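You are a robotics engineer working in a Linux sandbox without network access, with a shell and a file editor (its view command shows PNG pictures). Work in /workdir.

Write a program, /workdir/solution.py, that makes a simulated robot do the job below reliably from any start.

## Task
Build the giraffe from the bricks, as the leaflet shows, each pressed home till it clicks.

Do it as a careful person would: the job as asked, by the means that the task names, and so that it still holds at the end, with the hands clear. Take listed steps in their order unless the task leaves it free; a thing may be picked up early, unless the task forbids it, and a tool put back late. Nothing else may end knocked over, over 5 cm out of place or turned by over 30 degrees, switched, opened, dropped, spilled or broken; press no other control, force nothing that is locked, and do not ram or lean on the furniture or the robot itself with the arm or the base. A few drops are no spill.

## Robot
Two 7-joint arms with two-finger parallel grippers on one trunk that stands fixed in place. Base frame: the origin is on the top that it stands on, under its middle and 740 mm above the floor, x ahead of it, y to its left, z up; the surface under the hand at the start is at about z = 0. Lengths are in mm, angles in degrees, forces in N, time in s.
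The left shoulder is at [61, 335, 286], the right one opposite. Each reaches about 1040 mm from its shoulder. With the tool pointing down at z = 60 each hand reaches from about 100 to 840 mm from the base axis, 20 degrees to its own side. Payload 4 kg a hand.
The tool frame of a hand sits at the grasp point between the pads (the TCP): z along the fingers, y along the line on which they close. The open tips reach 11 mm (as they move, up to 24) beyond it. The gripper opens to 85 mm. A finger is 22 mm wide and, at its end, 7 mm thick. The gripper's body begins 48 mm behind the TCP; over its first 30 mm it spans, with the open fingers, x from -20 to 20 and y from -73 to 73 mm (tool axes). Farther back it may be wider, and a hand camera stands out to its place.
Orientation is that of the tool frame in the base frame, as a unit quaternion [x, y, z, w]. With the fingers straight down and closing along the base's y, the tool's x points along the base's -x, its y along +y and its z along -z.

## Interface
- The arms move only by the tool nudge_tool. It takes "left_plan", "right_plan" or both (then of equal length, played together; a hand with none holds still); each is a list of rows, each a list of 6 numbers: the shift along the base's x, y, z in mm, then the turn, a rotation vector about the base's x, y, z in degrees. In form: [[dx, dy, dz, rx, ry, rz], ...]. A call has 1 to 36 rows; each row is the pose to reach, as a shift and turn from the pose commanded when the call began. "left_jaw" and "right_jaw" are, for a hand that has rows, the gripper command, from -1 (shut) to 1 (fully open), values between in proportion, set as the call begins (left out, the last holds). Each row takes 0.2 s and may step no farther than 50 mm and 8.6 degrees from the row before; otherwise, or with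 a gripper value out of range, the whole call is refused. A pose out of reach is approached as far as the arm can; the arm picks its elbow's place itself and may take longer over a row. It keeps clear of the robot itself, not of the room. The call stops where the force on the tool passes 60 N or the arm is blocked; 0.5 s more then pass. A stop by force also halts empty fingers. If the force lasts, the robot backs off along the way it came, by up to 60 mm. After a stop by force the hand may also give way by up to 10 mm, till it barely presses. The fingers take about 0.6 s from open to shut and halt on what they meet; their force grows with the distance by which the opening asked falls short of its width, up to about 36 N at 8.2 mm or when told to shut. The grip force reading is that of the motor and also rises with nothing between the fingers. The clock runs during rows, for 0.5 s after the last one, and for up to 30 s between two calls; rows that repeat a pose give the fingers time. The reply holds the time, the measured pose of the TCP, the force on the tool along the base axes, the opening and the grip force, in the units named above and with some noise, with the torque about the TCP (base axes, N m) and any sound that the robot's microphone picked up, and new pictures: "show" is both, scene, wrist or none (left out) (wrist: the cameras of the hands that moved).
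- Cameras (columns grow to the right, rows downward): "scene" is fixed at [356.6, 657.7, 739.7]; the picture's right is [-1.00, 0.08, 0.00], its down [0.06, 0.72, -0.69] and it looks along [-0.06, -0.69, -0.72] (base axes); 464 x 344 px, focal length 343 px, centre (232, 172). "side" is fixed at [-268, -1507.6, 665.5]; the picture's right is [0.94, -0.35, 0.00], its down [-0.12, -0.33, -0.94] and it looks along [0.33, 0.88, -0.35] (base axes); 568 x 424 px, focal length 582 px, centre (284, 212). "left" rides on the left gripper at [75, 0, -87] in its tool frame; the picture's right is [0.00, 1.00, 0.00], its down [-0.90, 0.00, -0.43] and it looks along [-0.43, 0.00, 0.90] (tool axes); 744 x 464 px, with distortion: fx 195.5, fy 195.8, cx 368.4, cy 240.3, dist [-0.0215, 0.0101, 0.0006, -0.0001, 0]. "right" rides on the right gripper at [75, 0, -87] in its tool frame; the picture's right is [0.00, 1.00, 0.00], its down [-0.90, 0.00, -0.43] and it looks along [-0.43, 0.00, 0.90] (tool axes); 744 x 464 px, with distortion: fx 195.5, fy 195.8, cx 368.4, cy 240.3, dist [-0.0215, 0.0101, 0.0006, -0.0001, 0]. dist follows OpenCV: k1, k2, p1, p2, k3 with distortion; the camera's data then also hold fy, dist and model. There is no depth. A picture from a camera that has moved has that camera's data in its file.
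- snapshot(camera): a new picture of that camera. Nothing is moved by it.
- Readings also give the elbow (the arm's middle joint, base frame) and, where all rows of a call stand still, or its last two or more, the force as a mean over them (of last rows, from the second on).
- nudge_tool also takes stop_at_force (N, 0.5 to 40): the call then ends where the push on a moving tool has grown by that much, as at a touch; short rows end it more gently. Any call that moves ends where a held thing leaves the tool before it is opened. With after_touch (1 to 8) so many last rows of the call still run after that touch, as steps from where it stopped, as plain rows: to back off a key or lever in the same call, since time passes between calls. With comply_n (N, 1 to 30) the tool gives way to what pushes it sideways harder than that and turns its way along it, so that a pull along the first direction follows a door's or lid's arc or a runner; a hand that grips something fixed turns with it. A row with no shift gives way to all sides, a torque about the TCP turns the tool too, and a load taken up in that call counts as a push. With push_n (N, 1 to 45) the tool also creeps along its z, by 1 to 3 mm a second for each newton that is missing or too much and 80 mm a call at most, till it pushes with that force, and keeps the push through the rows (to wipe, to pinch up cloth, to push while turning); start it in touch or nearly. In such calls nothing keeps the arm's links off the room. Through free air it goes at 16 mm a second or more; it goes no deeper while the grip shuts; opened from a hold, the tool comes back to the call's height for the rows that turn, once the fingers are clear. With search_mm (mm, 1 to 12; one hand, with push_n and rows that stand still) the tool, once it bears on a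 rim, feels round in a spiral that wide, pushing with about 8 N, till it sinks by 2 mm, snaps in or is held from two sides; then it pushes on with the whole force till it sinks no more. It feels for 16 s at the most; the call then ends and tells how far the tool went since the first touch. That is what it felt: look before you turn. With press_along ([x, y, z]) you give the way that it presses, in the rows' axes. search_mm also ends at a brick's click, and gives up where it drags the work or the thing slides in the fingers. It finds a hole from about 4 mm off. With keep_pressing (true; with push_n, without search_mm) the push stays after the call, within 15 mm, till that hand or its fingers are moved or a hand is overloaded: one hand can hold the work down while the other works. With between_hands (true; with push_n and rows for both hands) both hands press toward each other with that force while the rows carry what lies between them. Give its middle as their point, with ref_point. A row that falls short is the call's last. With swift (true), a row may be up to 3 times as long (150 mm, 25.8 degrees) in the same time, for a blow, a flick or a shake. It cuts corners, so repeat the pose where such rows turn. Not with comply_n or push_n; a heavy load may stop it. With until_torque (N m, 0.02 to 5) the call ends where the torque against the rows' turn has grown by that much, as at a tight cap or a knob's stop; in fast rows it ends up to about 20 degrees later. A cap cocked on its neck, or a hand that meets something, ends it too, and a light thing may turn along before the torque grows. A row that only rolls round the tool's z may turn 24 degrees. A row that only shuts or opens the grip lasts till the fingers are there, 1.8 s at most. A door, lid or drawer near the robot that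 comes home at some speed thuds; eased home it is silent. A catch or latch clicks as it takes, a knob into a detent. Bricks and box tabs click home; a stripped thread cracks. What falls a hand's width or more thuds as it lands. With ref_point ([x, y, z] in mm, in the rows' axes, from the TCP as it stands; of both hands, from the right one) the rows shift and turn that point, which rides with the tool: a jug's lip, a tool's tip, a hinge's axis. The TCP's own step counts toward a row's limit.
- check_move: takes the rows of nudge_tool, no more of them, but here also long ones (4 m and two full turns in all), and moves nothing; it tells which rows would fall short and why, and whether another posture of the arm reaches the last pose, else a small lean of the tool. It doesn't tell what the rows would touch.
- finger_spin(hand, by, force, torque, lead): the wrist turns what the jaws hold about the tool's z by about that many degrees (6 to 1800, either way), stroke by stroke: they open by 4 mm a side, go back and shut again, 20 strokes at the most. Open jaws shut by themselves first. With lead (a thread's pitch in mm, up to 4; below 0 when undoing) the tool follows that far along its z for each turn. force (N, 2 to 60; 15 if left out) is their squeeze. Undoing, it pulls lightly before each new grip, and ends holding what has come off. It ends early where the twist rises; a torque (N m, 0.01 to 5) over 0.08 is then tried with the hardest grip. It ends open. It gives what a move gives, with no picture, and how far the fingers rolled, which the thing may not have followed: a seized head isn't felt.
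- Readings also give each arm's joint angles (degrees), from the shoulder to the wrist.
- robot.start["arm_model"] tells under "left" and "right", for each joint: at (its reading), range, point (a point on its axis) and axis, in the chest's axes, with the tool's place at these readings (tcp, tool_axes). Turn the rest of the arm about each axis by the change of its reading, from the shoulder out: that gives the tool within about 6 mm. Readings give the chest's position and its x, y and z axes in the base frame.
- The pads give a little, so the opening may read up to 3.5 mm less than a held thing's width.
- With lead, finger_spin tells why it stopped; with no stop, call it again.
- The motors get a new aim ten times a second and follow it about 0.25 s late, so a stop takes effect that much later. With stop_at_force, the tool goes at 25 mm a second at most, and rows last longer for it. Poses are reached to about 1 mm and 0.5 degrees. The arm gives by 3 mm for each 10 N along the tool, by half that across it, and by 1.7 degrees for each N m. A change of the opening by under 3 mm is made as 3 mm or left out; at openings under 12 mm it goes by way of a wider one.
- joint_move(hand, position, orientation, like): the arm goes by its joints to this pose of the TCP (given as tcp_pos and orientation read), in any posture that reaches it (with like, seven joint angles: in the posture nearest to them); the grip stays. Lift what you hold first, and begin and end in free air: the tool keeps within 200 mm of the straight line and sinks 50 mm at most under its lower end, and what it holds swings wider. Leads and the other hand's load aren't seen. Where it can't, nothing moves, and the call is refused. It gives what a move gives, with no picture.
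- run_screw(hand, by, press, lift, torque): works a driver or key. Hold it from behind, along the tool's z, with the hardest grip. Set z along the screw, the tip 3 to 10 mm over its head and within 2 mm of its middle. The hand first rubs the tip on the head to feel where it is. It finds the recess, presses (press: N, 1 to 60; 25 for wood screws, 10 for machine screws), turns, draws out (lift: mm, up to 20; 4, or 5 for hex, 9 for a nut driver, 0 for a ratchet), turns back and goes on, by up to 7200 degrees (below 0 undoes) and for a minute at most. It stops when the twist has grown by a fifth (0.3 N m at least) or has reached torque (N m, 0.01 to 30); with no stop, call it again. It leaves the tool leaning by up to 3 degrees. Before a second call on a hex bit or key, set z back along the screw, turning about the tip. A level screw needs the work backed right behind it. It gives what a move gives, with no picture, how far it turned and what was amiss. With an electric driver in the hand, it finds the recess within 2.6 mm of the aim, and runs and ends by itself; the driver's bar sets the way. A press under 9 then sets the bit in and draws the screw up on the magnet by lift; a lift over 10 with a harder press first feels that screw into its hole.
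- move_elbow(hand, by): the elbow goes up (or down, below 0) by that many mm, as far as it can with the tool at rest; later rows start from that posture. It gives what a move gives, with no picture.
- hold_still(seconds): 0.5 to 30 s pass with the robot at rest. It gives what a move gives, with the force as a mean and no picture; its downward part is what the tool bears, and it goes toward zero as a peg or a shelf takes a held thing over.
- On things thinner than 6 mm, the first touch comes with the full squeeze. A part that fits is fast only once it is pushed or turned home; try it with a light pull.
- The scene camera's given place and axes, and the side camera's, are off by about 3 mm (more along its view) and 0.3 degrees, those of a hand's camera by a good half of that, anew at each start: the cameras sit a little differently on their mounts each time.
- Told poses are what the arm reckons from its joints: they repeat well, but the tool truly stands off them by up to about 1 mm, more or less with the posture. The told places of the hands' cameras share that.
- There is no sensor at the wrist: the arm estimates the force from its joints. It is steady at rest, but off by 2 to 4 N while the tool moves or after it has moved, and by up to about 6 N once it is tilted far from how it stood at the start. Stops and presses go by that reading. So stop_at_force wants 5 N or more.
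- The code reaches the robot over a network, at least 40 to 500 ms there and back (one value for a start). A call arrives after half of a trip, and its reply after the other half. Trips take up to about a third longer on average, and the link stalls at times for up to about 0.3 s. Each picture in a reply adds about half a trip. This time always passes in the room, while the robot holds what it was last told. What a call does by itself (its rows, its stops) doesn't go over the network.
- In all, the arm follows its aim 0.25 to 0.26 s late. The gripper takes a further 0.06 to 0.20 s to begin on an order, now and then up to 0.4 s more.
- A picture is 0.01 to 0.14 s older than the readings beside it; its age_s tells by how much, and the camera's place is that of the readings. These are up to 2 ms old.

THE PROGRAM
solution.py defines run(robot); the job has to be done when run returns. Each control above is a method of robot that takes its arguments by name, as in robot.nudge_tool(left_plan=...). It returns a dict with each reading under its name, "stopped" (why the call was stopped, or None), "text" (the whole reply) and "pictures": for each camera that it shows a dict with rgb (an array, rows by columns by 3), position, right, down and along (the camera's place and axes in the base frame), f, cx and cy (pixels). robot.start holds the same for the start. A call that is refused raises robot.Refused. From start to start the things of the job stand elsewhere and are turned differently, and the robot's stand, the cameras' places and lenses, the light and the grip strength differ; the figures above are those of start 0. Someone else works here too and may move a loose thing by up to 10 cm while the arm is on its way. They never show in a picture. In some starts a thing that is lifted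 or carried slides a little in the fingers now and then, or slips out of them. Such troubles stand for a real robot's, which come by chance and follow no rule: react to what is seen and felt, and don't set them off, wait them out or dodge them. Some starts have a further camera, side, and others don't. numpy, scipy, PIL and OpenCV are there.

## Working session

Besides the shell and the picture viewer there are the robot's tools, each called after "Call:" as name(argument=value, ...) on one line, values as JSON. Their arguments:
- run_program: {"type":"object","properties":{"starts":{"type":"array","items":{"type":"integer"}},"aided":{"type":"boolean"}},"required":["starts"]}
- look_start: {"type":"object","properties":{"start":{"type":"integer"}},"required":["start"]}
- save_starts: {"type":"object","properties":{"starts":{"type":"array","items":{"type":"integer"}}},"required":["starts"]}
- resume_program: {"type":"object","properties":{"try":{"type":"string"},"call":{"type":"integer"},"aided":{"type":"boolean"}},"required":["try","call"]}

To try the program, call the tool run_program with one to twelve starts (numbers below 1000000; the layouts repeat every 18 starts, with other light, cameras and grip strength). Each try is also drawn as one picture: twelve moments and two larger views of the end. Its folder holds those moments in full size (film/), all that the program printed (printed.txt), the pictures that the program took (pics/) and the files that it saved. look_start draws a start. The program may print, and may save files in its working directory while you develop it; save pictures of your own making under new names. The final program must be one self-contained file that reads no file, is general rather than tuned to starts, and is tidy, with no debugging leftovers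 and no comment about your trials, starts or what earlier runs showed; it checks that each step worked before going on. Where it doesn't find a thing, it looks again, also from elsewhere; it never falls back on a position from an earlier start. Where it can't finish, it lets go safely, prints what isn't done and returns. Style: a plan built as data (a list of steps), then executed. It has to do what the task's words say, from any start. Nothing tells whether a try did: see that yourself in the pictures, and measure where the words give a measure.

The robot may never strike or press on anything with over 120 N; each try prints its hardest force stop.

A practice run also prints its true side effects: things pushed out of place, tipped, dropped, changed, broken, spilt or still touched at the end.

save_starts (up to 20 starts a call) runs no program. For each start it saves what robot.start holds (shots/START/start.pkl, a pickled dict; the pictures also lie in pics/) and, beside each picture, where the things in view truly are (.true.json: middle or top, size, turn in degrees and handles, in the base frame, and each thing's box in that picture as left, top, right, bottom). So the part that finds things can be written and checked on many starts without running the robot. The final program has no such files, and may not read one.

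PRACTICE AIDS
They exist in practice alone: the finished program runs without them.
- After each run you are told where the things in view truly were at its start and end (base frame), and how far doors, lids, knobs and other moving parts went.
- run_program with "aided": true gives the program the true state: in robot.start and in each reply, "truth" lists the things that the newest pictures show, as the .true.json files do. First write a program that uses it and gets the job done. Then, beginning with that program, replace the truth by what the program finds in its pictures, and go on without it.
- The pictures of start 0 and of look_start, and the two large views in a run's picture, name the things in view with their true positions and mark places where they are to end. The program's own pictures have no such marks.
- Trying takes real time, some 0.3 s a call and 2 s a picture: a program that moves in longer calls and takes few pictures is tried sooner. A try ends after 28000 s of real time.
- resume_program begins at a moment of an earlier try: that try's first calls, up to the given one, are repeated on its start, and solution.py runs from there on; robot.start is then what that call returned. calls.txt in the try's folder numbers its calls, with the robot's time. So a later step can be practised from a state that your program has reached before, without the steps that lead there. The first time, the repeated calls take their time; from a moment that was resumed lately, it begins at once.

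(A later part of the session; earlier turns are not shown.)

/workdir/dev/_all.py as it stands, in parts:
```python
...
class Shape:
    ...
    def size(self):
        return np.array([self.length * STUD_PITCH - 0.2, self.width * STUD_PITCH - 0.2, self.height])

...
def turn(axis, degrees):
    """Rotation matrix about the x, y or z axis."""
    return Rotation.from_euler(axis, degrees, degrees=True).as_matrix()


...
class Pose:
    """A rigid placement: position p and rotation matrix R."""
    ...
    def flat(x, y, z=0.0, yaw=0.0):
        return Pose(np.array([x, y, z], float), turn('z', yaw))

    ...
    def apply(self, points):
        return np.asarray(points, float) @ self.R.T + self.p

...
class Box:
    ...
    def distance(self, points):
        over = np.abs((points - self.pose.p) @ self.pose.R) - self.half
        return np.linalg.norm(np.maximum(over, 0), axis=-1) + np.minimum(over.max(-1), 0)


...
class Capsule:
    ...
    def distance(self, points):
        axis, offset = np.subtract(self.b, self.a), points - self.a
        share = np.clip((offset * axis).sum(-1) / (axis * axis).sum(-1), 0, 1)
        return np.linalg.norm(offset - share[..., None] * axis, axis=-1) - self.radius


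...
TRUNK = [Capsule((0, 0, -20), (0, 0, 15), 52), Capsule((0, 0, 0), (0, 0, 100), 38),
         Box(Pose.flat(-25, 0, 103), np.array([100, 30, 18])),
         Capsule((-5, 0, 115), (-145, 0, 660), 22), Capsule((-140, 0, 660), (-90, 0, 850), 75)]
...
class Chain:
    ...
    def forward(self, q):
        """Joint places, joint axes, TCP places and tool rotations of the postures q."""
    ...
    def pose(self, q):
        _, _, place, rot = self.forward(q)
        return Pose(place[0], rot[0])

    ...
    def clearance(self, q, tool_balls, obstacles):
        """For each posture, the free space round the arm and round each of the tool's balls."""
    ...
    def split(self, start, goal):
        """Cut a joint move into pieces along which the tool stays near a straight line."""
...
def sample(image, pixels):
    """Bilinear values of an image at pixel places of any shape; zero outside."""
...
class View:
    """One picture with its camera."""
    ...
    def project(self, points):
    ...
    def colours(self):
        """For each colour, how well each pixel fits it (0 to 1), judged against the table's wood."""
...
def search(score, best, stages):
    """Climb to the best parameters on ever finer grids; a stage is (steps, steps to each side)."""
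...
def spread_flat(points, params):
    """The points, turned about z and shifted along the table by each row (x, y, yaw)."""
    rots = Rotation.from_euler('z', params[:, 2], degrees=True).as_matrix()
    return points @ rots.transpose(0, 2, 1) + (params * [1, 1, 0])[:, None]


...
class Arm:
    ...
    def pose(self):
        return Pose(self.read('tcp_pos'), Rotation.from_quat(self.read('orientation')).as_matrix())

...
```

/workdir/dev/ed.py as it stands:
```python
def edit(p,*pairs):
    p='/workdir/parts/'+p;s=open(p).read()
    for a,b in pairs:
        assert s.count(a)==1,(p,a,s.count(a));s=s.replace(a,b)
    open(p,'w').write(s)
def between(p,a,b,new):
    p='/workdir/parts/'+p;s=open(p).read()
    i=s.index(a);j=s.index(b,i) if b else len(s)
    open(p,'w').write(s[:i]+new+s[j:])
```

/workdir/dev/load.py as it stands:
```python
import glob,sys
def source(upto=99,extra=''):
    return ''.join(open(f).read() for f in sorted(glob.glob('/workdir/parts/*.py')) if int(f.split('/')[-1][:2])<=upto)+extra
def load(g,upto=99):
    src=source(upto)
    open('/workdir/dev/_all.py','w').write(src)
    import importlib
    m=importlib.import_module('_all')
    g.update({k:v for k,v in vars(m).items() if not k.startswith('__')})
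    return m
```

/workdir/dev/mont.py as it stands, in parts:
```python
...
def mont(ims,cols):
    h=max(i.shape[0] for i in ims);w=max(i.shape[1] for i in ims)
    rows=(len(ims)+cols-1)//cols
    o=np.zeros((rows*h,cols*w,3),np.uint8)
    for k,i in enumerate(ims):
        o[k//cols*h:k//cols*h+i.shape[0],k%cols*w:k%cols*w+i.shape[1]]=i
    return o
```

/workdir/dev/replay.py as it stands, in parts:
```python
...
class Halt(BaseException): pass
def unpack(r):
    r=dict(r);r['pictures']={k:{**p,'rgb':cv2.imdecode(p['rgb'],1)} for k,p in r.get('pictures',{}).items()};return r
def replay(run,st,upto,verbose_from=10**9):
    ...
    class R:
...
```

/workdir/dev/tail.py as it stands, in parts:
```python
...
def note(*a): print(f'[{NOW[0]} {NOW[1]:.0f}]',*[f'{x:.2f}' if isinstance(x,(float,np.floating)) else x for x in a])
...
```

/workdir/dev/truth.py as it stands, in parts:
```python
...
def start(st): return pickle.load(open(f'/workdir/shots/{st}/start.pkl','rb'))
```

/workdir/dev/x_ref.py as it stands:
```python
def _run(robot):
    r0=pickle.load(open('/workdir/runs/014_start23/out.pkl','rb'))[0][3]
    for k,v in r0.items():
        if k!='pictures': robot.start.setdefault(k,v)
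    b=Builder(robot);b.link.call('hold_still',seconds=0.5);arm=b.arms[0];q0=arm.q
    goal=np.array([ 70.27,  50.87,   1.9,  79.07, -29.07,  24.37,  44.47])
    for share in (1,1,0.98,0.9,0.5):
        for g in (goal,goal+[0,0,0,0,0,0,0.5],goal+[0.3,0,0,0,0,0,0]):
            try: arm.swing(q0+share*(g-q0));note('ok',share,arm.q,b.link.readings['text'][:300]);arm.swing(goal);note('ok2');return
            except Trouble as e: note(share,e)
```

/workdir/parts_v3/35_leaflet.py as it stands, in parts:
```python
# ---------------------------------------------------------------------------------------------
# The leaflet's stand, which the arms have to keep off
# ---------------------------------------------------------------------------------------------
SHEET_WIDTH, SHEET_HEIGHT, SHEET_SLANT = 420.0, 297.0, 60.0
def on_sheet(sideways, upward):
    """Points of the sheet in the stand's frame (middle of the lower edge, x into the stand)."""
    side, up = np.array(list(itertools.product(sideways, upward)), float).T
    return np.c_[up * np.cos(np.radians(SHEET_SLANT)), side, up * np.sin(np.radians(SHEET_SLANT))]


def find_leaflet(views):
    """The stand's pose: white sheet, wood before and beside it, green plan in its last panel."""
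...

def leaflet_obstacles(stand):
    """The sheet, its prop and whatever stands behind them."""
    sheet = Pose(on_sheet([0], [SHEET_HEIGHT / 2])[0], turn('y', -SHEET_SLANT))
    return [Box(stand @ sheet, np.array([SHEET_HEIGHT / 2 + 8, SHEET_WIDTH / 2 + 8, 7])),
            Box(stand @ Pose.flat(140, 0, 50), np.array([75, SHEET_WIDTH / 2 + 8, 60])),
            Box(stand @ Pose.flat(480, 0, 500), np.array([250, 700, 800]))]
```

View /workdir/view/a.png

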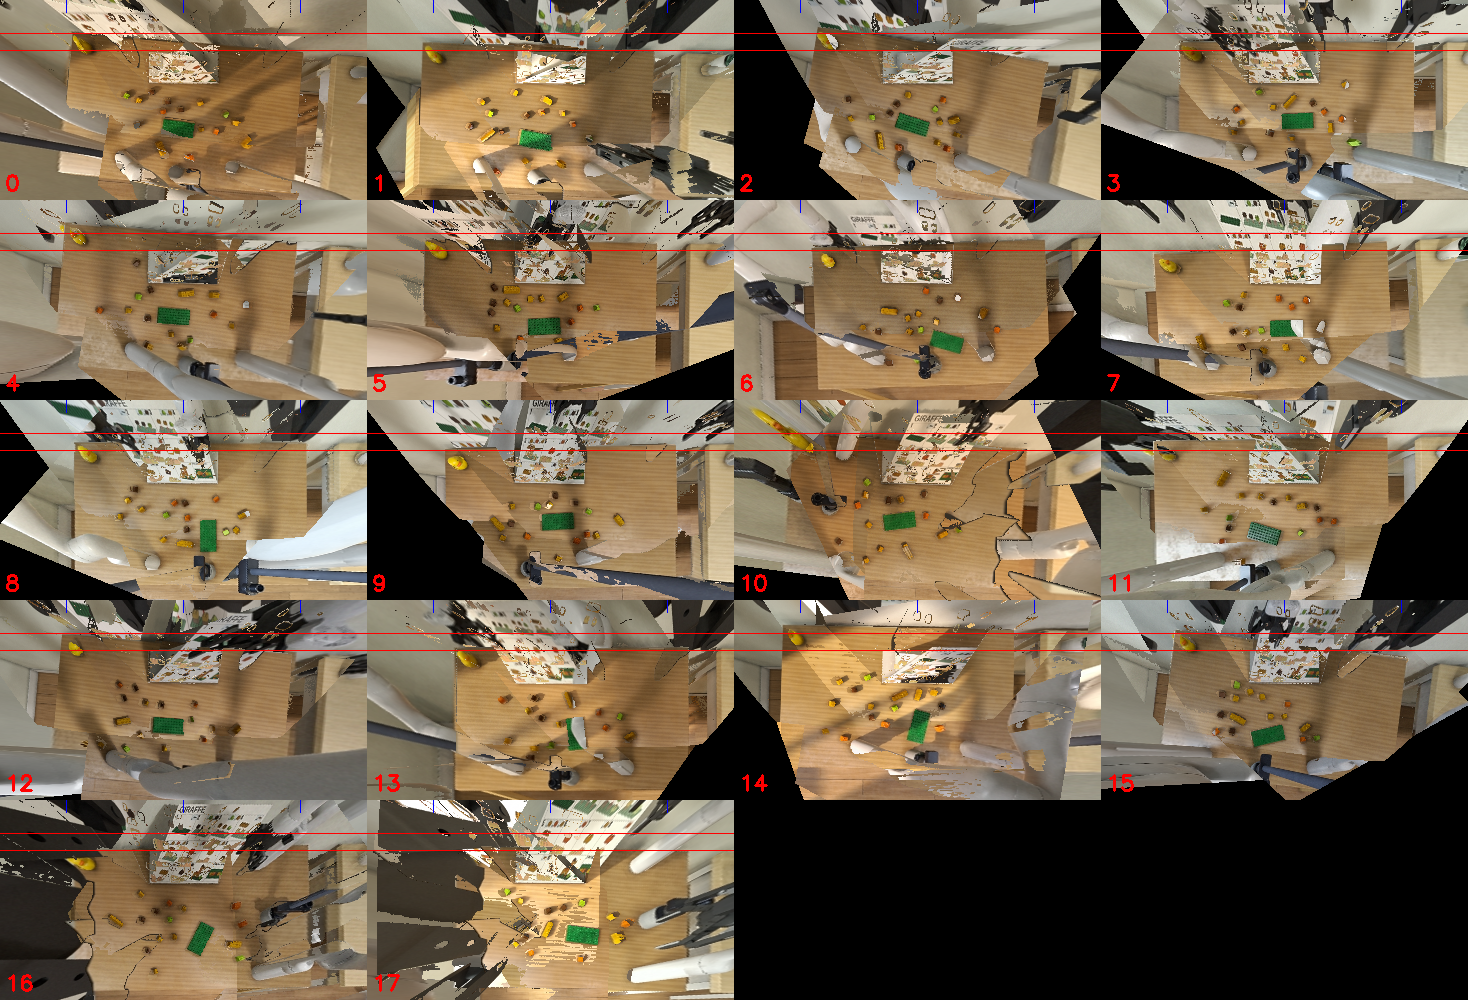

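```bash
cd /workdir; grep -E "^\[(43[0-9]|44[0-1]|45[7-9]|46[0-2]) " runs/017_start111/printed.txt | grep -v check | cut -c1-160; cat dev/mont.py dev/vis.py | head -50; grep -E "^\[(2[0-9]|3[0-3]) " runs/017_start110/printed.txt | cut -c1-200
```

```text
[430 906] look_at [255.47  45.72  96.8 ] 210 right
[432 909] plate [256.45  46.99   0.21] [-0.47 -0.47 92.89] 90.70 0.60 [0.6]
[432 909] see yellow 2x2 brick [255.32  64.82  26.65] -93.39 [1. 0. 0.] 0.73 282.03
[434 914] plate [256.65  48.13   0.64] [-0.11 -0.18 93.02] 69.76 0.55 [0.55]
[434 914] see orange 2x2 brick [ 266.12 -217.88   -0.09] 62.97 [-0.  0.  1.] 0.34 inf
[434 914] transfer leaflet step 5, yellow 2x2 brick right [255.32  64.82  26.65] tool z [-0.04 -0.64 -0.77] to [100. 140.   0.] [-0.41  0.41 -0.82]
[437 920] transfer leaflet step 5, yellow 2x2 brick right [255.32  64.82  26.65] tool z [-0.04 -0.64 -0.77] to [100. 140.   0.] [-0.41  0.41 -0.82]
[439 922] transfer leaflet step 5, yellow 2x2 brick right [255.32  64.82  26.65] tool z [-0.04 -0.64 -0.77] to [100. 140.   0.] [-0.41  0.41 -0.82]
[441 924] transfer leaflet step 5, yellow 2x2 brick right [255.32  64.82  26.65] tool z [-0.04 -0.64 -0.77] to [100. 140.   0.] [-0.57  0.   -0.82]
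[457 942] plate [255.24  45.13  -0.53] [-0.2  -0.13 92.88] 95.23 0.59 [0.59]
[457 942] see yellow 2x2 brick [254.26  77.25  34.07] -179.93 [-0.  0. -1.] 0.47 274.66
[459 949] plate [253.44  44.71   0.02] [-0.43 -0.11 93.01] 77.89 0.52 [0.52]
[459 949] see orange 2x2 brick [ 262.56 -222.53   -0.09] 61.88 [-0.  0.  1.] 0.47 423.10
[459 949] transfer leaflet step 5, yellow 2x2 brick right [254.26  77.25  34.07] tool z [ 0.   -0.5  -0.87] to [ 79.28 140.    15.9 ] [ 0.87 -0.   -0.5 ]
[462 956] plate [255.34  45.98   0.73] [-0.21 -0.32 93.08] 85.01 0.50 [0.5]
[462 956] transfer leaflet step 5, yellow 2x2 brick right [254.26  77.25  34.07] tool z [ 0.   -0.5  -0.87] to [ 79.28 140.    15.9 ] [ 0.87 -0.   -0.5 ]
import cv2,numpy as np,sys
def mont(ims,cols):
    h=max(i.shape[0] for i in ims);w=max(i.shape[1] for i in ims)
    rows=(len(ims)+cols-1)//cols
    o=np.zeros((rows*h,cols*w,3),np.uint8)
    for k,i in enumerate(ims):
        o[k//cols*h:k//cols*h+i.shape[0],k%cols*w:k%cols*w+i.shape[1]]=i
    return o
import cv2,numpy as np
def overlay(g,view,items,others,box=None,k=5,pad=8):
    pts=[]
    for m,p in items:
        s=g['visible'](view,m,p,others);pts.append(view.project(p.apply(s.points)))
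    allp=np.vstack(pts)
    if box is None:
        if not len(allp): return np.zeros((10,10,3),'u1')
        lo=np.maximum(allp.min(0).astype(int)-pad,0);hi=allp.max(0).astype(int)+pad;box=(*lo,*hi)
    x0,y0,x1,y1=box
    im=cv2.resize(view.rgb[y0:y1,x0:x1,::-1].astype('u1'),None,fx=k,fy=k,interpolation=cv2.INTER_CUBIC)
    for u in allp: cv2.circle(im,tuple((((u-[x0,y0]+.5)*k-.5)*16).astype(int).tolist()),14,(255,0,255),-1,cv2.LINE_AA,4)
    return im
def toolof(g,r,h):
    return g['Pose'](np.array(r[h+'_tcp_pos']),g['Rotation'].from_quat(r[h+'_orientation']).as_matrix()),r[h+'_grip_width']
[25 60] plate [229.21  -2.24   0.19] [-0.06 -0.2  81.36] 83.15 0.74 [0.74]
[25 60] load [-3.32  2.55 33.52] 0.74 free [4.99 0.18 0.3 ] [  0.11 -12.39   0.08] 0.77 0.96
[25 60] home [-0.16 -1.74 40.39] [-0.05 -0.04 -0.06] tips [ 7.56 13.63] -0.16 dz -1.10 0.00
[25 60] seat 24 0.19
[28 64] plate [228.71  -2.36  -0.73] [-0.12 -0.34 81.36] 106.41 0.75 [0.75]
[28 64] see yellow 2x4 brick [ 298.58 -246.12   -0.13] 123.78 [-0. -0.  1.] 0.74 inf
[28 64] load [-3.65  2.87 33.8 ] 0.77 free [ 0.31 -0.01 -0.61] [-0.04 -0.5   0.08] 0.79 1.02
[33 72] plate [229.06  -2.79   0.41] [-0.14 -0.27 81.38] 106.52 0.75 [0.75]
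[33 72] see yellow 2x4 brick [ 299.01 -246.5    -0.14] 123.81 [-0. -0.  1.] 0.73 inf
[33 72] see brown 2x2 brick [340.77 -20.3    0.1 ] -0.37 [-0.  0.  1.] 0.74 195.66
[33 72] look_at [229.06  -2.79  20.  ] 210 left
```

```bash
cd /workdir/dev; cat > pics.py <<'EOF'
"""python pics.py 017_start111 432 434:x0,y0,x1,y1 ... -> view/a.png"""
import sys,pickle,cv2,numpy as np
from mont import mont
L={n:r for n,c,a,r in pickle.load(open(f'/workdir/runs/{sys.argv[1]}/out.pkl','rb')) if r.get('pictures')}
ims=[]
for a in sys.argv[2:]:
    n,_,box=a.partition(':');n=int(n)
    for k,p in L[n]['pictures'].items():
        im=cv2.imdecode(p['rgb'],1)[...,::-1]
        x0,y0,x1,y1=map(int,(box or '202,90,542,400').split(','))
        im=cv2.resize(im[y0:y1,x0:x1],None,fx=500/(x1-x0),fy=500/(x1-x0),interpolation=cv2.INTER_CUBIC);cv2.putText(im,f'{n} {k}',(4,16),0,0.6,(255,255,255),2);ims.append(im)
cv2.imwrite('/workdir/view/a.png',mont(ims,3))
EOF
python pics.py 017_start111 432 434 437 457 459 462; cp ../view/a.png ../view/b.png;  python pics.py 017_start110 25 19 28
```

```text
(no output)
```

View /workdir/view/b.png

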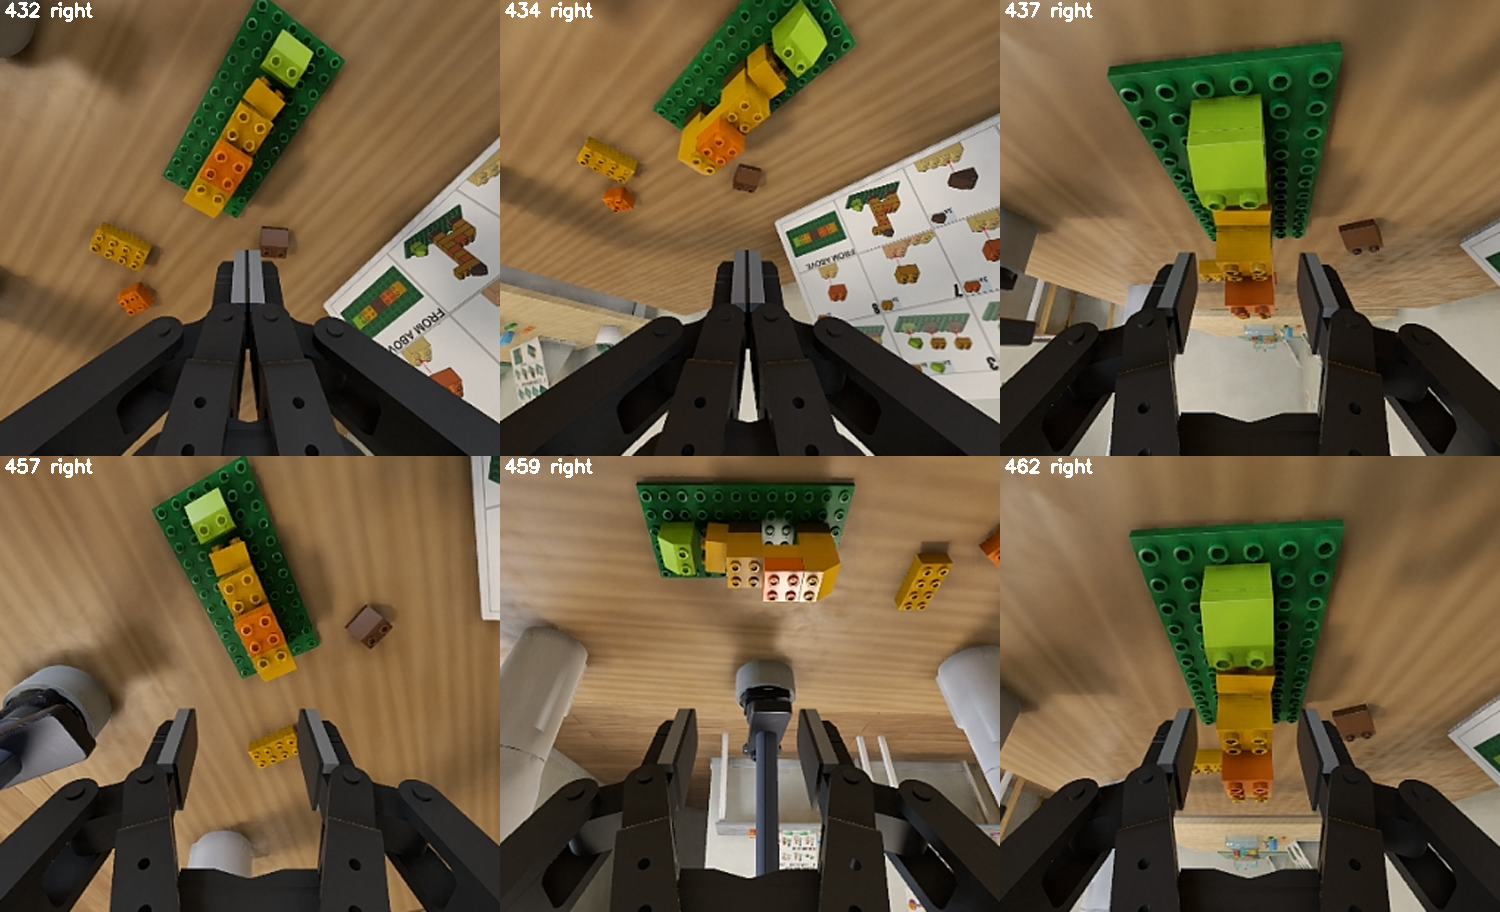

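```bash
cd /workdir; grep -h "\] seat " runs/0{09,10,11,14,17}_*/printed.txt | awk '{print $4,$5}' | sort -n | tr '\n' ';'; echo; cat dev/seatstat.py; cd dev; python seatstat.py 017 | cut -c1-200
```

```text
0 1.00;24 0.19;24 0.54;24 0.66;28 0.71;48 0.52;48 0.54;48 0.57;48 0.57;48 0.59;48 0.69;48 0.69;48 0.71;48 0.71;48 0.72;48 0.72;48 0.74;48 0.75;48 0.78;50 0.55;52 0.56;52 0.59;52 0.63;52 0.71;52 0.76;52 0.78;52 0.82;64 0.51;72 0.45;72 0.61;80 0.30;84 0.57;88 0.47;88 0.48;88 0.51;88 0.54;88 0.59;88 0.60;90 0.67;92 0.48;92 0.55;92 0.59;92 0.63;92 0.70;96 0.47;96 0.50;96 0.58;96 0.58;96 0.59;96 0.61;96 0.61;96 0.63;96 0.65;96 0.65;96 0.66;96 0.67;96 0.68;96 0.74;
import re,sys,glob,numpy as np
for f in sorted(sum((glob.glob(f'/workdir/runs/{a}*/printed.txt') for a in sys.argv[1:]),[])):
    print(f.split('/')[-2]);line=''
    for l in open(f):
        m=re.match(r'\[(\d+) \d+\] +(\S+) (.*)',l)
        if not m: continue
        n,k,r=m.groups()
        if k=='transfer': name=re.sub(r'leaflet step | brick| \[.*','',r)
        if k=='touch':
            if line: print(line)
            line=f'{n:>3} {name[:22]:22} '+re.match(r'\[.*?\]',r).group(0).replace('  ',' ')
        if k=='wiggled': line+=' w'+re.match(r'\[.*?\]',r).group(0).replace('  ',' ')
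        if k=='press' and line:
            v=r.replace('[',' ').replace(']',' ').split();line+=f' |{float(v[1]):.1f} {float(v[4]):.0f}N'+'*'*int(v[5])
    print(line)
017_start110
 48 2, brown 2x2 left      [ 0.43 -0.65 2.82] w[-0.97 0.15 2.52] |1.8 10N |-0.6 12N
 68 2, brown 2x2 left      [-0.21 0.33 2.51] w[-0.01 0.43 2.41] |0.9 10N |-0.7 10N
 91 2, lime 2x2 right      [-0.18 0.2  3.44] w[ 0.02 -0.4  3.44] |3.3 12N |3.3 19N |3.2 20N |2.9 24N
100 2, lime 2x2 right      [-0.29 0.06 3.63] w[ 1.21 -0.54 3.43] |3.4 15N |3.3 20N |3.3 22N
108 2, lime 2x2 right      [0.33 0.29 3.5 ] w[-0.17 -0.91 2.8 ] |0.6 10N |-0.5 13N
128 3, yellow 2x2 right    [ 0.15 -0.11 3.51] w[-0.15 0.29 2.51] |0.3 10N |-1.0 13N
184 3, yellow 2x2 left     [ 0.48 -0.23 3.07] w[0.48 0.27 2.87] |0.6 8N |-0.5 11N
204 3, lime sloped left    [ 0.15 -0.57 2.83] w[-0.05 -0.77 2.83] |1.1 12N |-0.4 13N
017_start111
 54 2, brown 2x2 left      [ 0.14 -0.09 3.38] w[-0.26 0.31 3.08] |1.7 9N |-0.2 13N
149 2, brown 2x2 right     [-0.14 -0.32 3.31] w[0.36 0.38 3.11] |3.0 14N |3.0 20N |3.0 22N
157 2, brown 2x2 right     [-0.41 -0.25 2.99] w[ 0.29 -0.35 2.09] |1.6 11N |-0.7 11N |-1.2 16N
178 2, lime 2x2 right      [0.  0.27 3.13] w[-0.2 -0.03 3.13] |3.1 13N |3.1 19N |-1.0 13N
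234 3, yellow 2x2 right    [0.45 0.48 3.58] w[0.65 0.98 3.58] |3.5 14N |3.7 21N |3.7 23N
242 3, yellow 2x2 right    [0.25 0.39 3.6 ] w[ 0.55 -0.11 3.6 ] |3.6 15N |3.5 22N
249 3, yellow 2x2 right    [0.26 0.36 3.64] w[0.56 0.26 3.64] |3.6 17N |3.6 21N
256 3, yellow 2x2 right    [0.37 0.33 3.52] w[0.67 0.33 3.52] |3.5 16N |3.5 22N
263 3, yellow 2x2 right    [-0.19 -0.11 2.94] w[ 0.41 -0.91 2.74] |1.0 12N |-0.6 14N
284 3, yellow 2x2 right    [-0.16 0.09 2.92] w[ 0.54 -0.41 2.72] |0.8 9N |-0.5 12N
323 3, lime sloped right   [0.2 0.47 5.88] w[0.5 0.87 5.98] |6.0 17N |6.0 21N
330 3, lime sloped right   [0.14 0.35 3.44] w[-0.76 0.15 3.14] |1.0 10N |0.2 13N
350 4, yellow 2x6 right    [ 0.15 -0.16 3.14] w[0.15 0.34 2.84] |2.5 12N |2.1 18N |0.1 18N |-0.6 20N |-0.7 6N |-0.8 18N |-0.8 28N |-0.9 40N |-0.9 47N |-0.7 5N |-0.8 16N |-0.8 26N |-0.9 37N |-0.9 44N
392 5, orange 2x2 right    [0.37 0.11 3.31] w[-0.53 -0.09 2.31] |0.2 8N |-1.0 9N
413 5, yellow sloped right [-0.24 0.38 3.03] w[-0.54 -0.12 2.93] |0.7 9N |-0.4 13N
558 5, yellow 2x2 right    [-0.21 0.82 3.62] w[-0.11 0.52 2.52] |1.0 9N |-0.4 10N
582 6, orange 2x2 left     [ 0.31 -0.13 3.43] w[0.61 0.07 3.33] |1.1 10N |0.0 15N
```

```bash
cd /workdir/dev; python - <<'EOF'
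import pickle,numpy as np
np.set_printoptions(suppress=True,precision=1,linewidth=200)
L=pickle.load(open('/workdir/runs/017_start111/out.pkl','rb'))
for n,c,a,r in L:
    if 20<=n<=30 or 68<=n<=72 or 298<=n<=302:
        h=a.get('hand') or ('left' if 'left_plan' in a else 'right')
        print(n,c,h,np.round(a.get('position',0)),np.round(a.get('like',0)),r.get('refused','')[:9],r.get(h+'_tcp_pos',''),np.round(r.get(h+'_joint angles',0)))
        if n==26: print(r.get('text','')[:400])
print(L[0][3]['arm_model']['right']['range'],L[0][3]['arm_model']['left']['range'])
EOF
```

```text
20 nudge_tool right 0 0  [58.5, 85.8, 30.9] [ 90.  42.  -2. 104.   6.  42.  13.]
21 nudge_tool right 0 0  [58.5, 85.8, 31.0] [ 90.  42.  -2. 104.   6.  42.  13.]
22 nudge_tool right 0 0  [57.9, 89.0, 86.0] [ 90.  36.  -3. 102.   5.  50.  13.]
23 joint_move right [ 66.  96. 163.] [95. 30. -4. 97. 16. 62. 18.]  [65.4, 95.7, 163.3] [95. 30. -4. 97. 16. 62. 18.]
23 joint_move right [162.  51. 110.] [94. 55.  6. 77. 18. 91. 11.] it found   0
24 joint_move right [119.  76. 129.] [95. 42.  1. 87. 17. 76. 14.]  [119.3, 76.1, 129.4] [95. 42.  1. 87. 16. 76. 15.]
24 joint_move right [162.  51. 110.] [94. 55.  6. 77. 18. 91. 11.] it found   0
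25 joint_move right [142.  64. 118.] [94. 49.  3. 82. 17. 84. 13.]  [141.7, 63.2, 118.1] [94. 49.  2. 82. 18. 84. 12.]
25 joint_move right [162.  51. 110.] [94. 55.  6. 77. 18. 91. 11.] it found   0
26 nudge_tool right 0 0  [152.0, 56.6, 114.2] [95. 51.  5. 80. 17. 87. 12.]
time: 67.6
left_tcp_pos: [434.3, 328.7, 1023.4]
left_orientation: [-0.21, 0.608, -0.248, 0.724]
left_wrist_force: [3.3, 0.1, -1.8]
left_torque: [-0.59, -0.37, 0.65]
left_grip_width: 85.1
left_gripper_force: 0.0
left_joint angles: [2.4, -11.9, 0.6, 41.7, 2.5, 50.3, 141.0]
left_elbow: [-27.0, 338.9, 697.9]
right_tcp_pos: [152.0, 56.6, 114.2]
right_orientation: [0.537, 0.76, -0.142, 0.338]
right_wris
27 nudge_tool right 0 0  [151.8, 56.9, 114.3] [95. 51.  5. 80. 17. 87. 12.]
28 joint_move right [ 177. -105.  103.] [ 76.  30.   3. 119.  10.  56. -26.]  [177.3, -105.1, 102.8] [ 76.  30.   2. 119.  11.  56. -27.]
29 joint_move right [105. -95.  86.] [ 77.  21.   4. 136. -10.  31. -19.]  [104.7, -95.4, 85.9] [ 76.  20.   2. 136.  -9.  31. -21.]
30 snapshot right 0 0   0
68 nudge_tool left 0 0  [157.3, 206.1, 31.0] [ 70.  57. -28. 126.  41.  64. 158.]
69 nudge_tool left 0 0  [157.3, 205.8, 30.7] [ 70.  57. -28. 126.  41.  64. 158.]
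70 nudge_tool left 0 0  [147.8, 184.7, 81.6] [ 69.  50. -32. 122.  35.  72. 163.]
70 joint_move left [164. 196.  79.] [ 48.  39.   0. 122.  -2.  59.  -1.] it found   0
71 joint_move left [143. 217.  87.] [ 59.  45. -16. 122.  16.  66.  81.]  [142.4, 216.9, 87.2] [ 58.  45. -18. 122.  17.  66.  80.]
72 joint_move left [164. 196.  79.] [ 48.  39.   0. 122.  -2.  59.  -1.]  [163.9, 195.8, 79.2] [ 48.  39.  -1. 122.  -2.  59.  -1.]
298 nudge_tool right 0 0  [147.4, -282.0, 27.1] [-46.  59. -28. 136.   8.  37. 147.]
299 nudge_tool right 0 0  [164.2, -297.7, 77.0] [-49.  50. -32. 133.   4.  49. 149.]
300 joint_move right [ 145. -180.  102.] [-12.  31. -56. 141.   9.  35.  79.]  [145.3, -180.2, 102.1] [-13.  31. -56. 141.  10.  34.  79.]
300 joint_move right [412. 128. 338.] [ 40.  12.  -2. 119.  67. -22. -18.] it found   0
301 joint_move right [378. -44. 137.] [ 14.  21. -29. 130.  39.   6.  31.]  [377.5, -43.4, 137.8] [ 14.  21. -28. 130.  34.   6.  36.]
302 joint_move right [412. 128. 338.] [ 40.  12.  -2. 119.  67. -22. -18.]  [412.6, 128.0, 338.2] [ 39.  12.  -3. 119.  67. -22. -17.]
[[-175.0, 175.0], [-126.0, 126.0], [-175.0, 175.0], [2.0, 145.0], [-175.0, 175.0], [-117.0, 117.0], [-175.0, 175.0]] [[-175.0, 175.0], [-126.0, 126.0], [-175.0, 175.0], [2.0, 145.0], [-175.0, 175.0], [-117.0, 117.0], [-175.0, 175.0]]
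```

```bash
cd /workdir/dev; cat > /tmp/t.py <<'EOF'
import sys; sys.path.insert(0,'/workdir/dev')
from replay import *
b=replay(17,111,1)
ch=b.arms[1].chain
L=pickle.load(open('/workdir/runs/017_start111/out.pkl','rb'))
q=np.array([r['right_joint angles'] for n,c,a,r in L if n==26 and 'right_joint angles' in r][0])
print(ch.forward(q)[0][0])
for o in M.TRUNK: print(ch.clearance(q,M.HAND_BALLS,[o])[0])
# smallest clearance to mast in all logged postures
for run in ('017_start111','017_start110','014_start22','014_start23'):
    L=pickle.load(open(f'/workdir/runs/{run}/out.pkl','rb'))
    for arm in b.arms:
        Q=np.array([r[arm.side+'_joint angles'] for n,c,a,r in L if arm.side+'_joint angles' in r])
        print(run,arm.side,[np.sort(arm.chain.clearance(Q,M.HAND_BALLS,[o])[:,:17].min(1))[[0,5,20]].round() for o in M.TRUNK[2:]])
EOF
OMP_NUM_THREADS=1 python /tmp/t.py
```

```text
[[  60.2 -329.9  157.5]
 [  65.6 -329.4  285.8]
 [  58.7 -165.1  417. ]
 [  39.1   -1.4  547.9]
 [  37.9  155.7  410.8]
 [  40.4  235.7  341.3]
 [ 100.8  139.   218.5]]
[312.2 325.7 349.6 382.3 422.3 397.4 368.1 343.  322.9 308.6 289.3 220.3 226.4 229.9 204.1 179.6 156.8 149.6 128.9 143.9 174.6 186.9 148.9 110.9 113.6 161.7 166.2 170.6]
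[257.3 263.2 282.2 312.4 351.6 327.1 298.9 276.1 259.8 250.8 249.7 220.3 207.2 181.4 157.2 135.  115.6 111.3  92.9 126.6 127.9 137.7 148.9 110.9 113.6 143.2 163.8 170.6]
[255.8 265.3 289.  324.1 366.9 340.5 309.2 283.1 263.7 252.1 249.4 220.3 202.2 172.6 143.3 115.   88.6  79.4  57.1  86.5  95.3 109.6 128.3 110.9 113.6 137.1 149.7 165.3]
[170.6 128.8  94.3  72.3  68.4  73.1  80.6  97.6 121.5 150.2 182.1 178.6 164.7 151.5 139.3 128.3 118.7 119.4 105.8 140.8 127.7 130.6 148.9 110.9 113.6 147.8 166.2 170.6]
[276.6 216.4 160.6 112.2  76.3 107.7 139.5 177.  218.5 262.6 289.3 220.3 226.4 230.7 207.2 183.8 160.4 151.7 138.5 143.9 191.4 206.  148.9 110.9 113.6 161.7 166.2 170.6]
017_start111 left [array([15., 37., 70.]), array([18., 29., 78.]), array([45., 66., 91.])]
017_start111 right [array([34., 43., 71.]), array([43., 57., 78.]), array([43., 62., 84.])]
017_start110 left [array([106., 108., 111.]), array([106., 107., 110.]), array([ 98., 107., 110.])]
017_start110 right [array([ 83., 108., 115.]), array([ 59.,  65., 107.]), array([ 58.,  67., 108.])]
014_start22 left [array([ 31.,  64., 108.]), array([ 90., 105., 108.]), array([ 99., 105., 115.])]
014_start22 right [array([ 53.,  72., 108.]), array([107., 108., 122.]), array([107., 108., 128.])]
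014_start23 left [array([ 90., 107., 108.]), array([ 56.,  62., 108.]), array([ 61.,  85., 108.])]
014_start23 right [array([107., 119., 237.]), array([107., 119., 237.]), array([107., 119., 212.])]
```

```bash
cd /workdir/dev; cat > /tmp/e6.py <<'EOF'
import sys; sys.path.insert(0,'/workdir/dev')
from ed import *
edit('35_leaflet.py',("# The leaflet's stand, which the arms have to keep off","# The leaflet's stand and the walls, which the arms have to keep off"))
between('35_leaflet.py','def leaflet_obstacles',None,'''def find_back_edge(views, stand):
    """The table's edge at the wall behind the stand (x into the wall): wood before it, none beyond."""
    sideways = [side * far for side in (-1, 1) for far in range(230, 601, 20)]
    before, beyond = (np.array(list(itertools.product(rows, sideways, [0]))) for rows in ((-8, -22), (8, 22)))

    def wood(marks, params):
        points = stand.apply(spread_flat(marks, params))
        return sum(sample(view.colours['wood'], view.project(points)).sum(1) for view in views)

    (x, y, yaw), best = search(lambda params: wood(before, params) - wood(beyond, params),
                               np.array([250, 0, 0]), [((8, 0, 1), (14, 0, 13))])
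    note('edge', x, yaw, best)  #DEV
    return stand @ (Pose.flat(x, y, 0, yaw) if best > 15 else Pose.flat(100, 0))


def leaflet_obstacles(stand):
    """The sheet and its prop."""
    sheet = Pose(on_sheet([0], [SHEET_HEIGHT / 2])[0], turn('y', -SHEET_SLANT))
    return [Box(stand @ sheet, np.array([SHEET_HEIGHT / 2 + 8, SHEET_WIDTH / 2 + 8, 7])),
            Box(stand @ Pose.flat(140, 0, 50), np.array([75, SHEET_WIDTH / 2 + 8, 60]))]


def room_obstacles(edge):
    """The wall, all that is beyond the table's ends, and its back corners, where other things stand."""
    return [Box(edge @ Pose.flat(x, y), np.array(half)) for x, y, half in
            [(500, 0, (500, 2000, 2000)), (0, 1280, (2000, 500, 2000)), (0, -1280, (2000, 500, 2000)),
             (0, 760, (170, 290, 100)), (0, -760, (170, 290, 100))]]


''')
EOF
python /tmp/e6.py; cat > /tmp/t.py <<'EOF'
import sys; sys.path.insert(0,'/workdir/dev')
from replay import *
M.note=lambda *a:print(*a,end=' ')
ims=[];S=6
sts=[(s,pickle.load(open(f'/workdir/shots/{s}/start.pkl','rb'))) for s in range(18)]
for f in sorted(glob.glob('/workdir/runs/01[237]_*/out.pkl')): sts.append((int(f.split('start')[1].split('/')[0]),unpack(pickle.load(open(f,'rb'))[0][3])))
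for s,st in sts:
    views={k:M.View(p) for k,p in st['pictures'].items()}
    stand=M.find_leaflet(list(views.values()))
    print(s,s%18,len(views),end=' ');e=M.find_back_edge(list(views.values()),stand);print(e.p[:2],round(e.yaw,1),end=';  ')
    if s>17: continue
    ys,xs=np.meshgrid(np.arange(1100,-1100,-S),np.arange(250,-950,-S))
    W=e.apply(np.dstack([xs,ys,0*xs]).reshape(-1,3))
    out=np.zeros((len(W),3));best=np.full(len(W),0.0)
    for k,v in views.items():
        px=v.project(W);d=W-v.pose.p;ok=((px>1)&(px<v.size-2)).all(1)&(d@v.pose.R[:,2]>0.35*np.linalg.norm(d,axis=1))
        q=ok*(v.colours['wood'][np.int32(px[:,1].clip(0,v.size[1]-1)),np.int32(px[:,0].clip(0,v.size[0]-1))]*(2 if k in('left','right') else 0.5)+0.3+(k=='scene')*0.3)
        m=q>best;out[m]=M.sample(v.rgb,px)[m];best[m]=q[m]
    d=np.min([o.distance(W) for o in M.room_obstacles(e)],0);out[np.abs(d)<4]=(255,0,0)
    im=np.uint8(out.reshape(*xs.shape,3)).copy()
    cv2.putText(im,str(s),(5,190),0,0.7,(255,0,0),2);ims.append(im)
ims+=[ims[0]*0]*2
cv2.imwrite('/workdir/view/a.png',np.vstack([np.hstack(ims[i:i+4]) for i in range(0,20,4)])[...,::-1])
EOF
OMP_NUM_THREADS=1 python /tmp/t.py
```

```text
0 0 4 edge 258 -4 54.850547790527344 [780.   23.5] 1.0;  1 1 4 edge 218 -2 145.57168579101562 [777.9 -70.4] 0.0;  2 2 4 edge 250 -9 107.77423095703125 [728.9  39.1] 0.0;  3 3 4 edge 258 0 109.30953979492188 [736. 126.] 0.0;  4 4 4 edge 306 -5 86.46976470947266 [782.8  83.7] 0.0;  5 5 4 edge 258 -1 102.99691009521484 [ 730.  -206.5] -0.0;  6 6 4 edge 234 2 147.61386108398438 [725.9  63.8] -0.0;  7 7 4 edge 226 3 119.61141967773438 [ 732.7 -133.8] 0.0;  8 8 4 edge 242 0 78.20707702636719 [774. 145.] 0.0;  9 9 4 edge 218 1 99.80883026123047 [ 725.  -142.8] 0.0;  10 10 4 edge 186 4 48.49551010131836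 [505.  358.5] 98.0;  11 11 4 edge 274 1 59.43229293823242 [784.  -82.8] 0.0;  12 12 4 edge 234 -5 70.17505645751953 [775.1 -37.6] 0.0;  13 13 4 edge 218 0 121.90833282470703 [780. 131.] 0.0;  14 14 4 edge 338 -1 119.29380798339844 [776.9 -15.1] -0.0;  15 15 4 edge 242 -7 114.97293853759766 [779.2 -63.5] 0.0;  16 16 4 edge 226 3 64.41976165771484 [ 487.1 -439. ] -88.0;  17 17 4 edge 162 7 35.37445831298828 [ 582.8 -372. ] -82.0;  20 2 4 edge 250 -10 102.10535430908203 [728.2  40.4] -0.0;  21 3 4 edge 250 -1 113.89774322509766 [725.  124.4] -0.0;  22 4 4 edge 306 -5 163.8759307861328 [783.8  85.7] 0.0;  23 5 4 edge 266 1 90.76165008544922 [ 738. -213.] 1.0;  24 6 4 edge 242 2 146.74026489257812 [736.9  64.6] -0.0;  25 7 4 edge 218 3 82.78326416015625 [ 727.7 -132.4] 0.0;  26 8 4 edge 250 -1 114.58344268798828 [785.  152.4] -0.0;  27 9 4 edge 226 2 100.52497100830078 [ 735.9 -145.9] -0.0;  28 10 4 edge 202 7 50.7125129699707 [501.4 374.7] 100.0;  29 11 4 edge 274 1 82.79876708984375 [784.  -78.8] 0.0;  30 12 4 edge 242 -4 69.81417083740234 [783.4 -42.1] 0.0;  31 13 4 edge 218 1 96.04409790039062 [781.  115.2] 0.0;  32 14 4 edge 338 -1 73.36547088623047 [781.9 -11.1] -0.0;  33 15 4 edge 242 -7 96.44539642333984 [780.2 -59.5] 0.0;  110 2 4 edge 258 -9 82.34925842285156 [733.8  40.4] 0.0;  111 3 4 edge 258 -1 74.47830200195312 [733.  121.5] -0.0;  
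```

View /workdir/view/a.png

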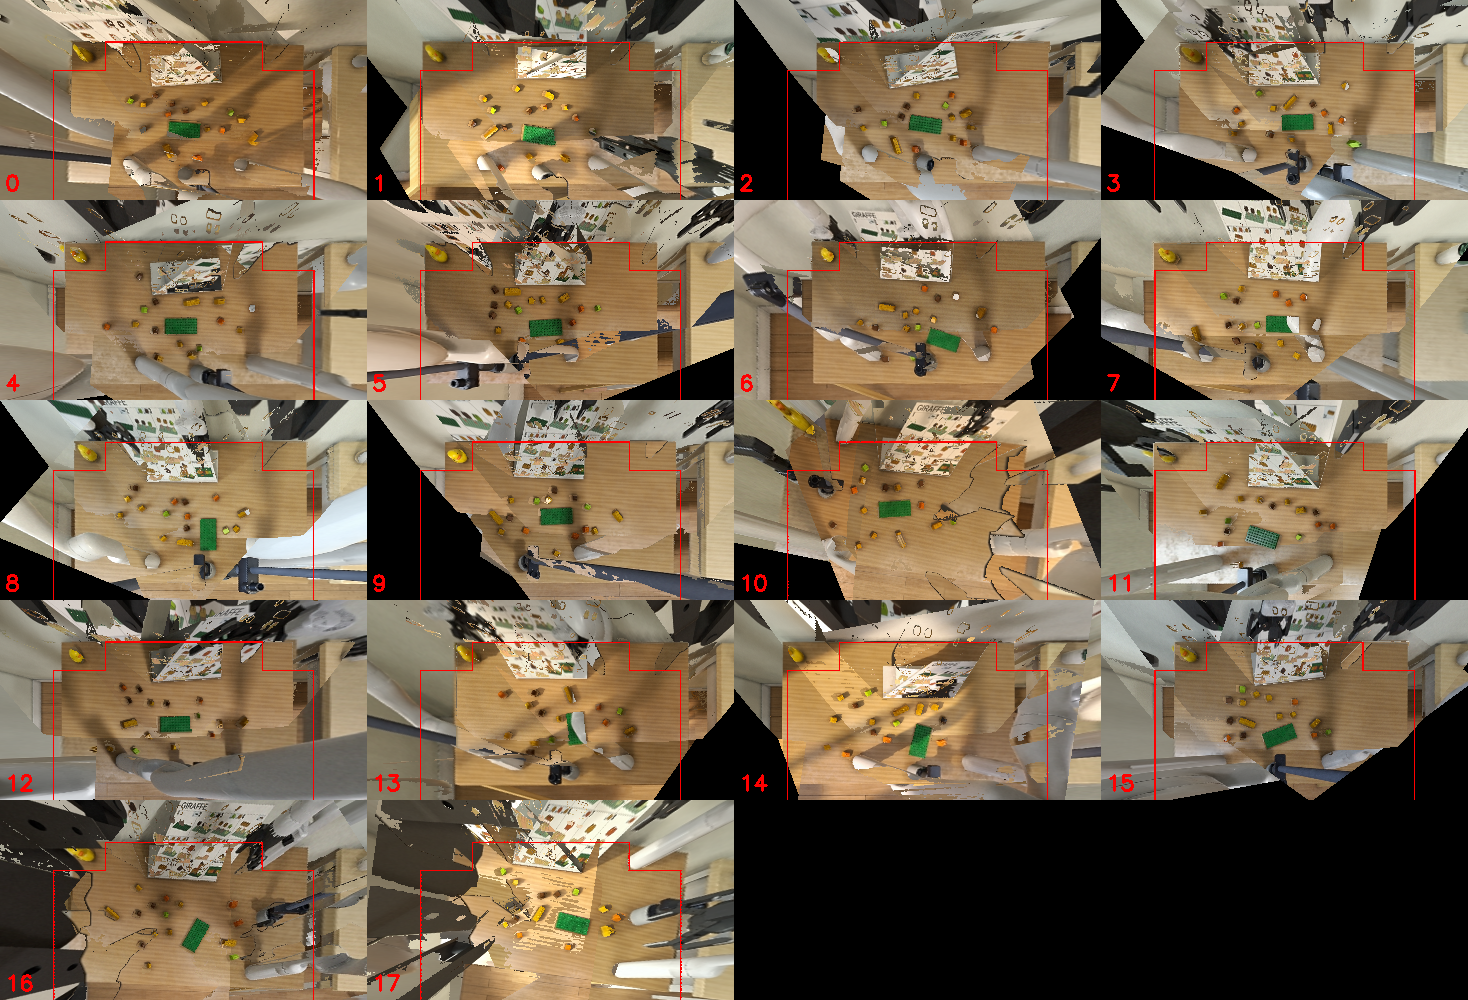

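```bash
cd /workdir/dev; cat > /tmp/e7.py <<'EOF'
import sys; sys.path.insert(0,'/workdir/dev')
from ed import *
between('35_leaflet.py','def find_back_edge','def leaflet_obstacles','''def find_back_edge(views, stand):
    """The table's edge behind the stand, with x into the wall: wood before it, none beyond."""
    square = Pose.flat(*stand.p, 90 * round(stand.yaw / 90))
    sideways = [side * far for side in (-1, 1) for far in range(230, 601, 20)]
    before, beyond = (np.array(list(itertools.product(rows, sideways, [0]))) for rows in ((-8, -22), (8, 22)))

    def wood(marks, params):
        points = square.apply(spread_flat(marks, params))
        return sum(sample(view.colours['wood'], view.project(points)).sum(1) for view in views)

    (x, y, yaw), best = search(lambda params: wood(before, params) - wood(beyond, params),
                               np.array([260, 0, 0]), [((6, 0, 1), (16, 0, 1))])
    note('edge', x, yaw, best)  #DEV
    return square @ (Pose.flat(x, y, 0, yaw) if best > 15 else Pose.flat(190, 0))


''')
EOF
python /tmp/e7.py; sed -i 's/if s>17: continue/if s%18 not in (10,16,17,0): continue/; s/^ims+=.*//; s/^cv2.imwrite.*/from mont import mont;cv2.imwrite("\/workdir\/view\/a.png",mont(ims,3)[...,::-1])/; s/S=6/S=4/' /tmp/t.py;  OMP_NUM_THREADS=1 python /tmp/t.py | tr ';' '\n' | awk '{printf "%s:%s %d %s%s%s%s; ",$1,$5,$7,$8,$9,$10,$11}'
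```

```text
0:254 59 [777.1.]0.0; 1:218 144 [778.-78.]0.0; 2:248 117 [730.0.]0.0; 3:254 109 [732.126.]0.0; 4:302 90 [780.57.]0.0; 5:254 105 [726.-211.]0.0; 6:236 152 [728.72.]0.0; 7:224 116 [731.-122.]0.0; 8:248 78 [780.145.]0.0; 9:218 98 [725.-139.]0.0; 10:254 41 [518.427.]89.0; 11:272 61 [782.-78.]0.0; 12:236 78 [778.-58.]0.0; 13:218 121 [780.131.]0.0; 14:338 119 [777.-21.]0.0; 15:242 130 [781.-93.]0.0; 16:224 60 [491.-437.]-89.0; 17:218 31 [580.-428.]-91.0; 20:248 117 [730.-3.]0.0; 21:254 113 [729.120.]0.0; 22:302 171 [781.59.]0.0; 23:266 90 [738.-213.]1.0; 24:236 148 [731.73.]0.0; 25:218 86 [728.-121.]0.0; 26:248 115 [783.148.]0.0; 27:224 103 [734.-138.]0.0; 28:254 43 [512.427.]91.0; 29:284 78 [794.-74.]-1.0; 30:242 66 [784.-59.]0.0; 31:218 92 [781.119.]0.0; 32:338 75 [782.-17.]0.0; 33:236 91 [776.-89.]0.0; 110:254 91 [733.0.]0.0; 111:254 75 [729.117.]0.0; : 0 ; 
```

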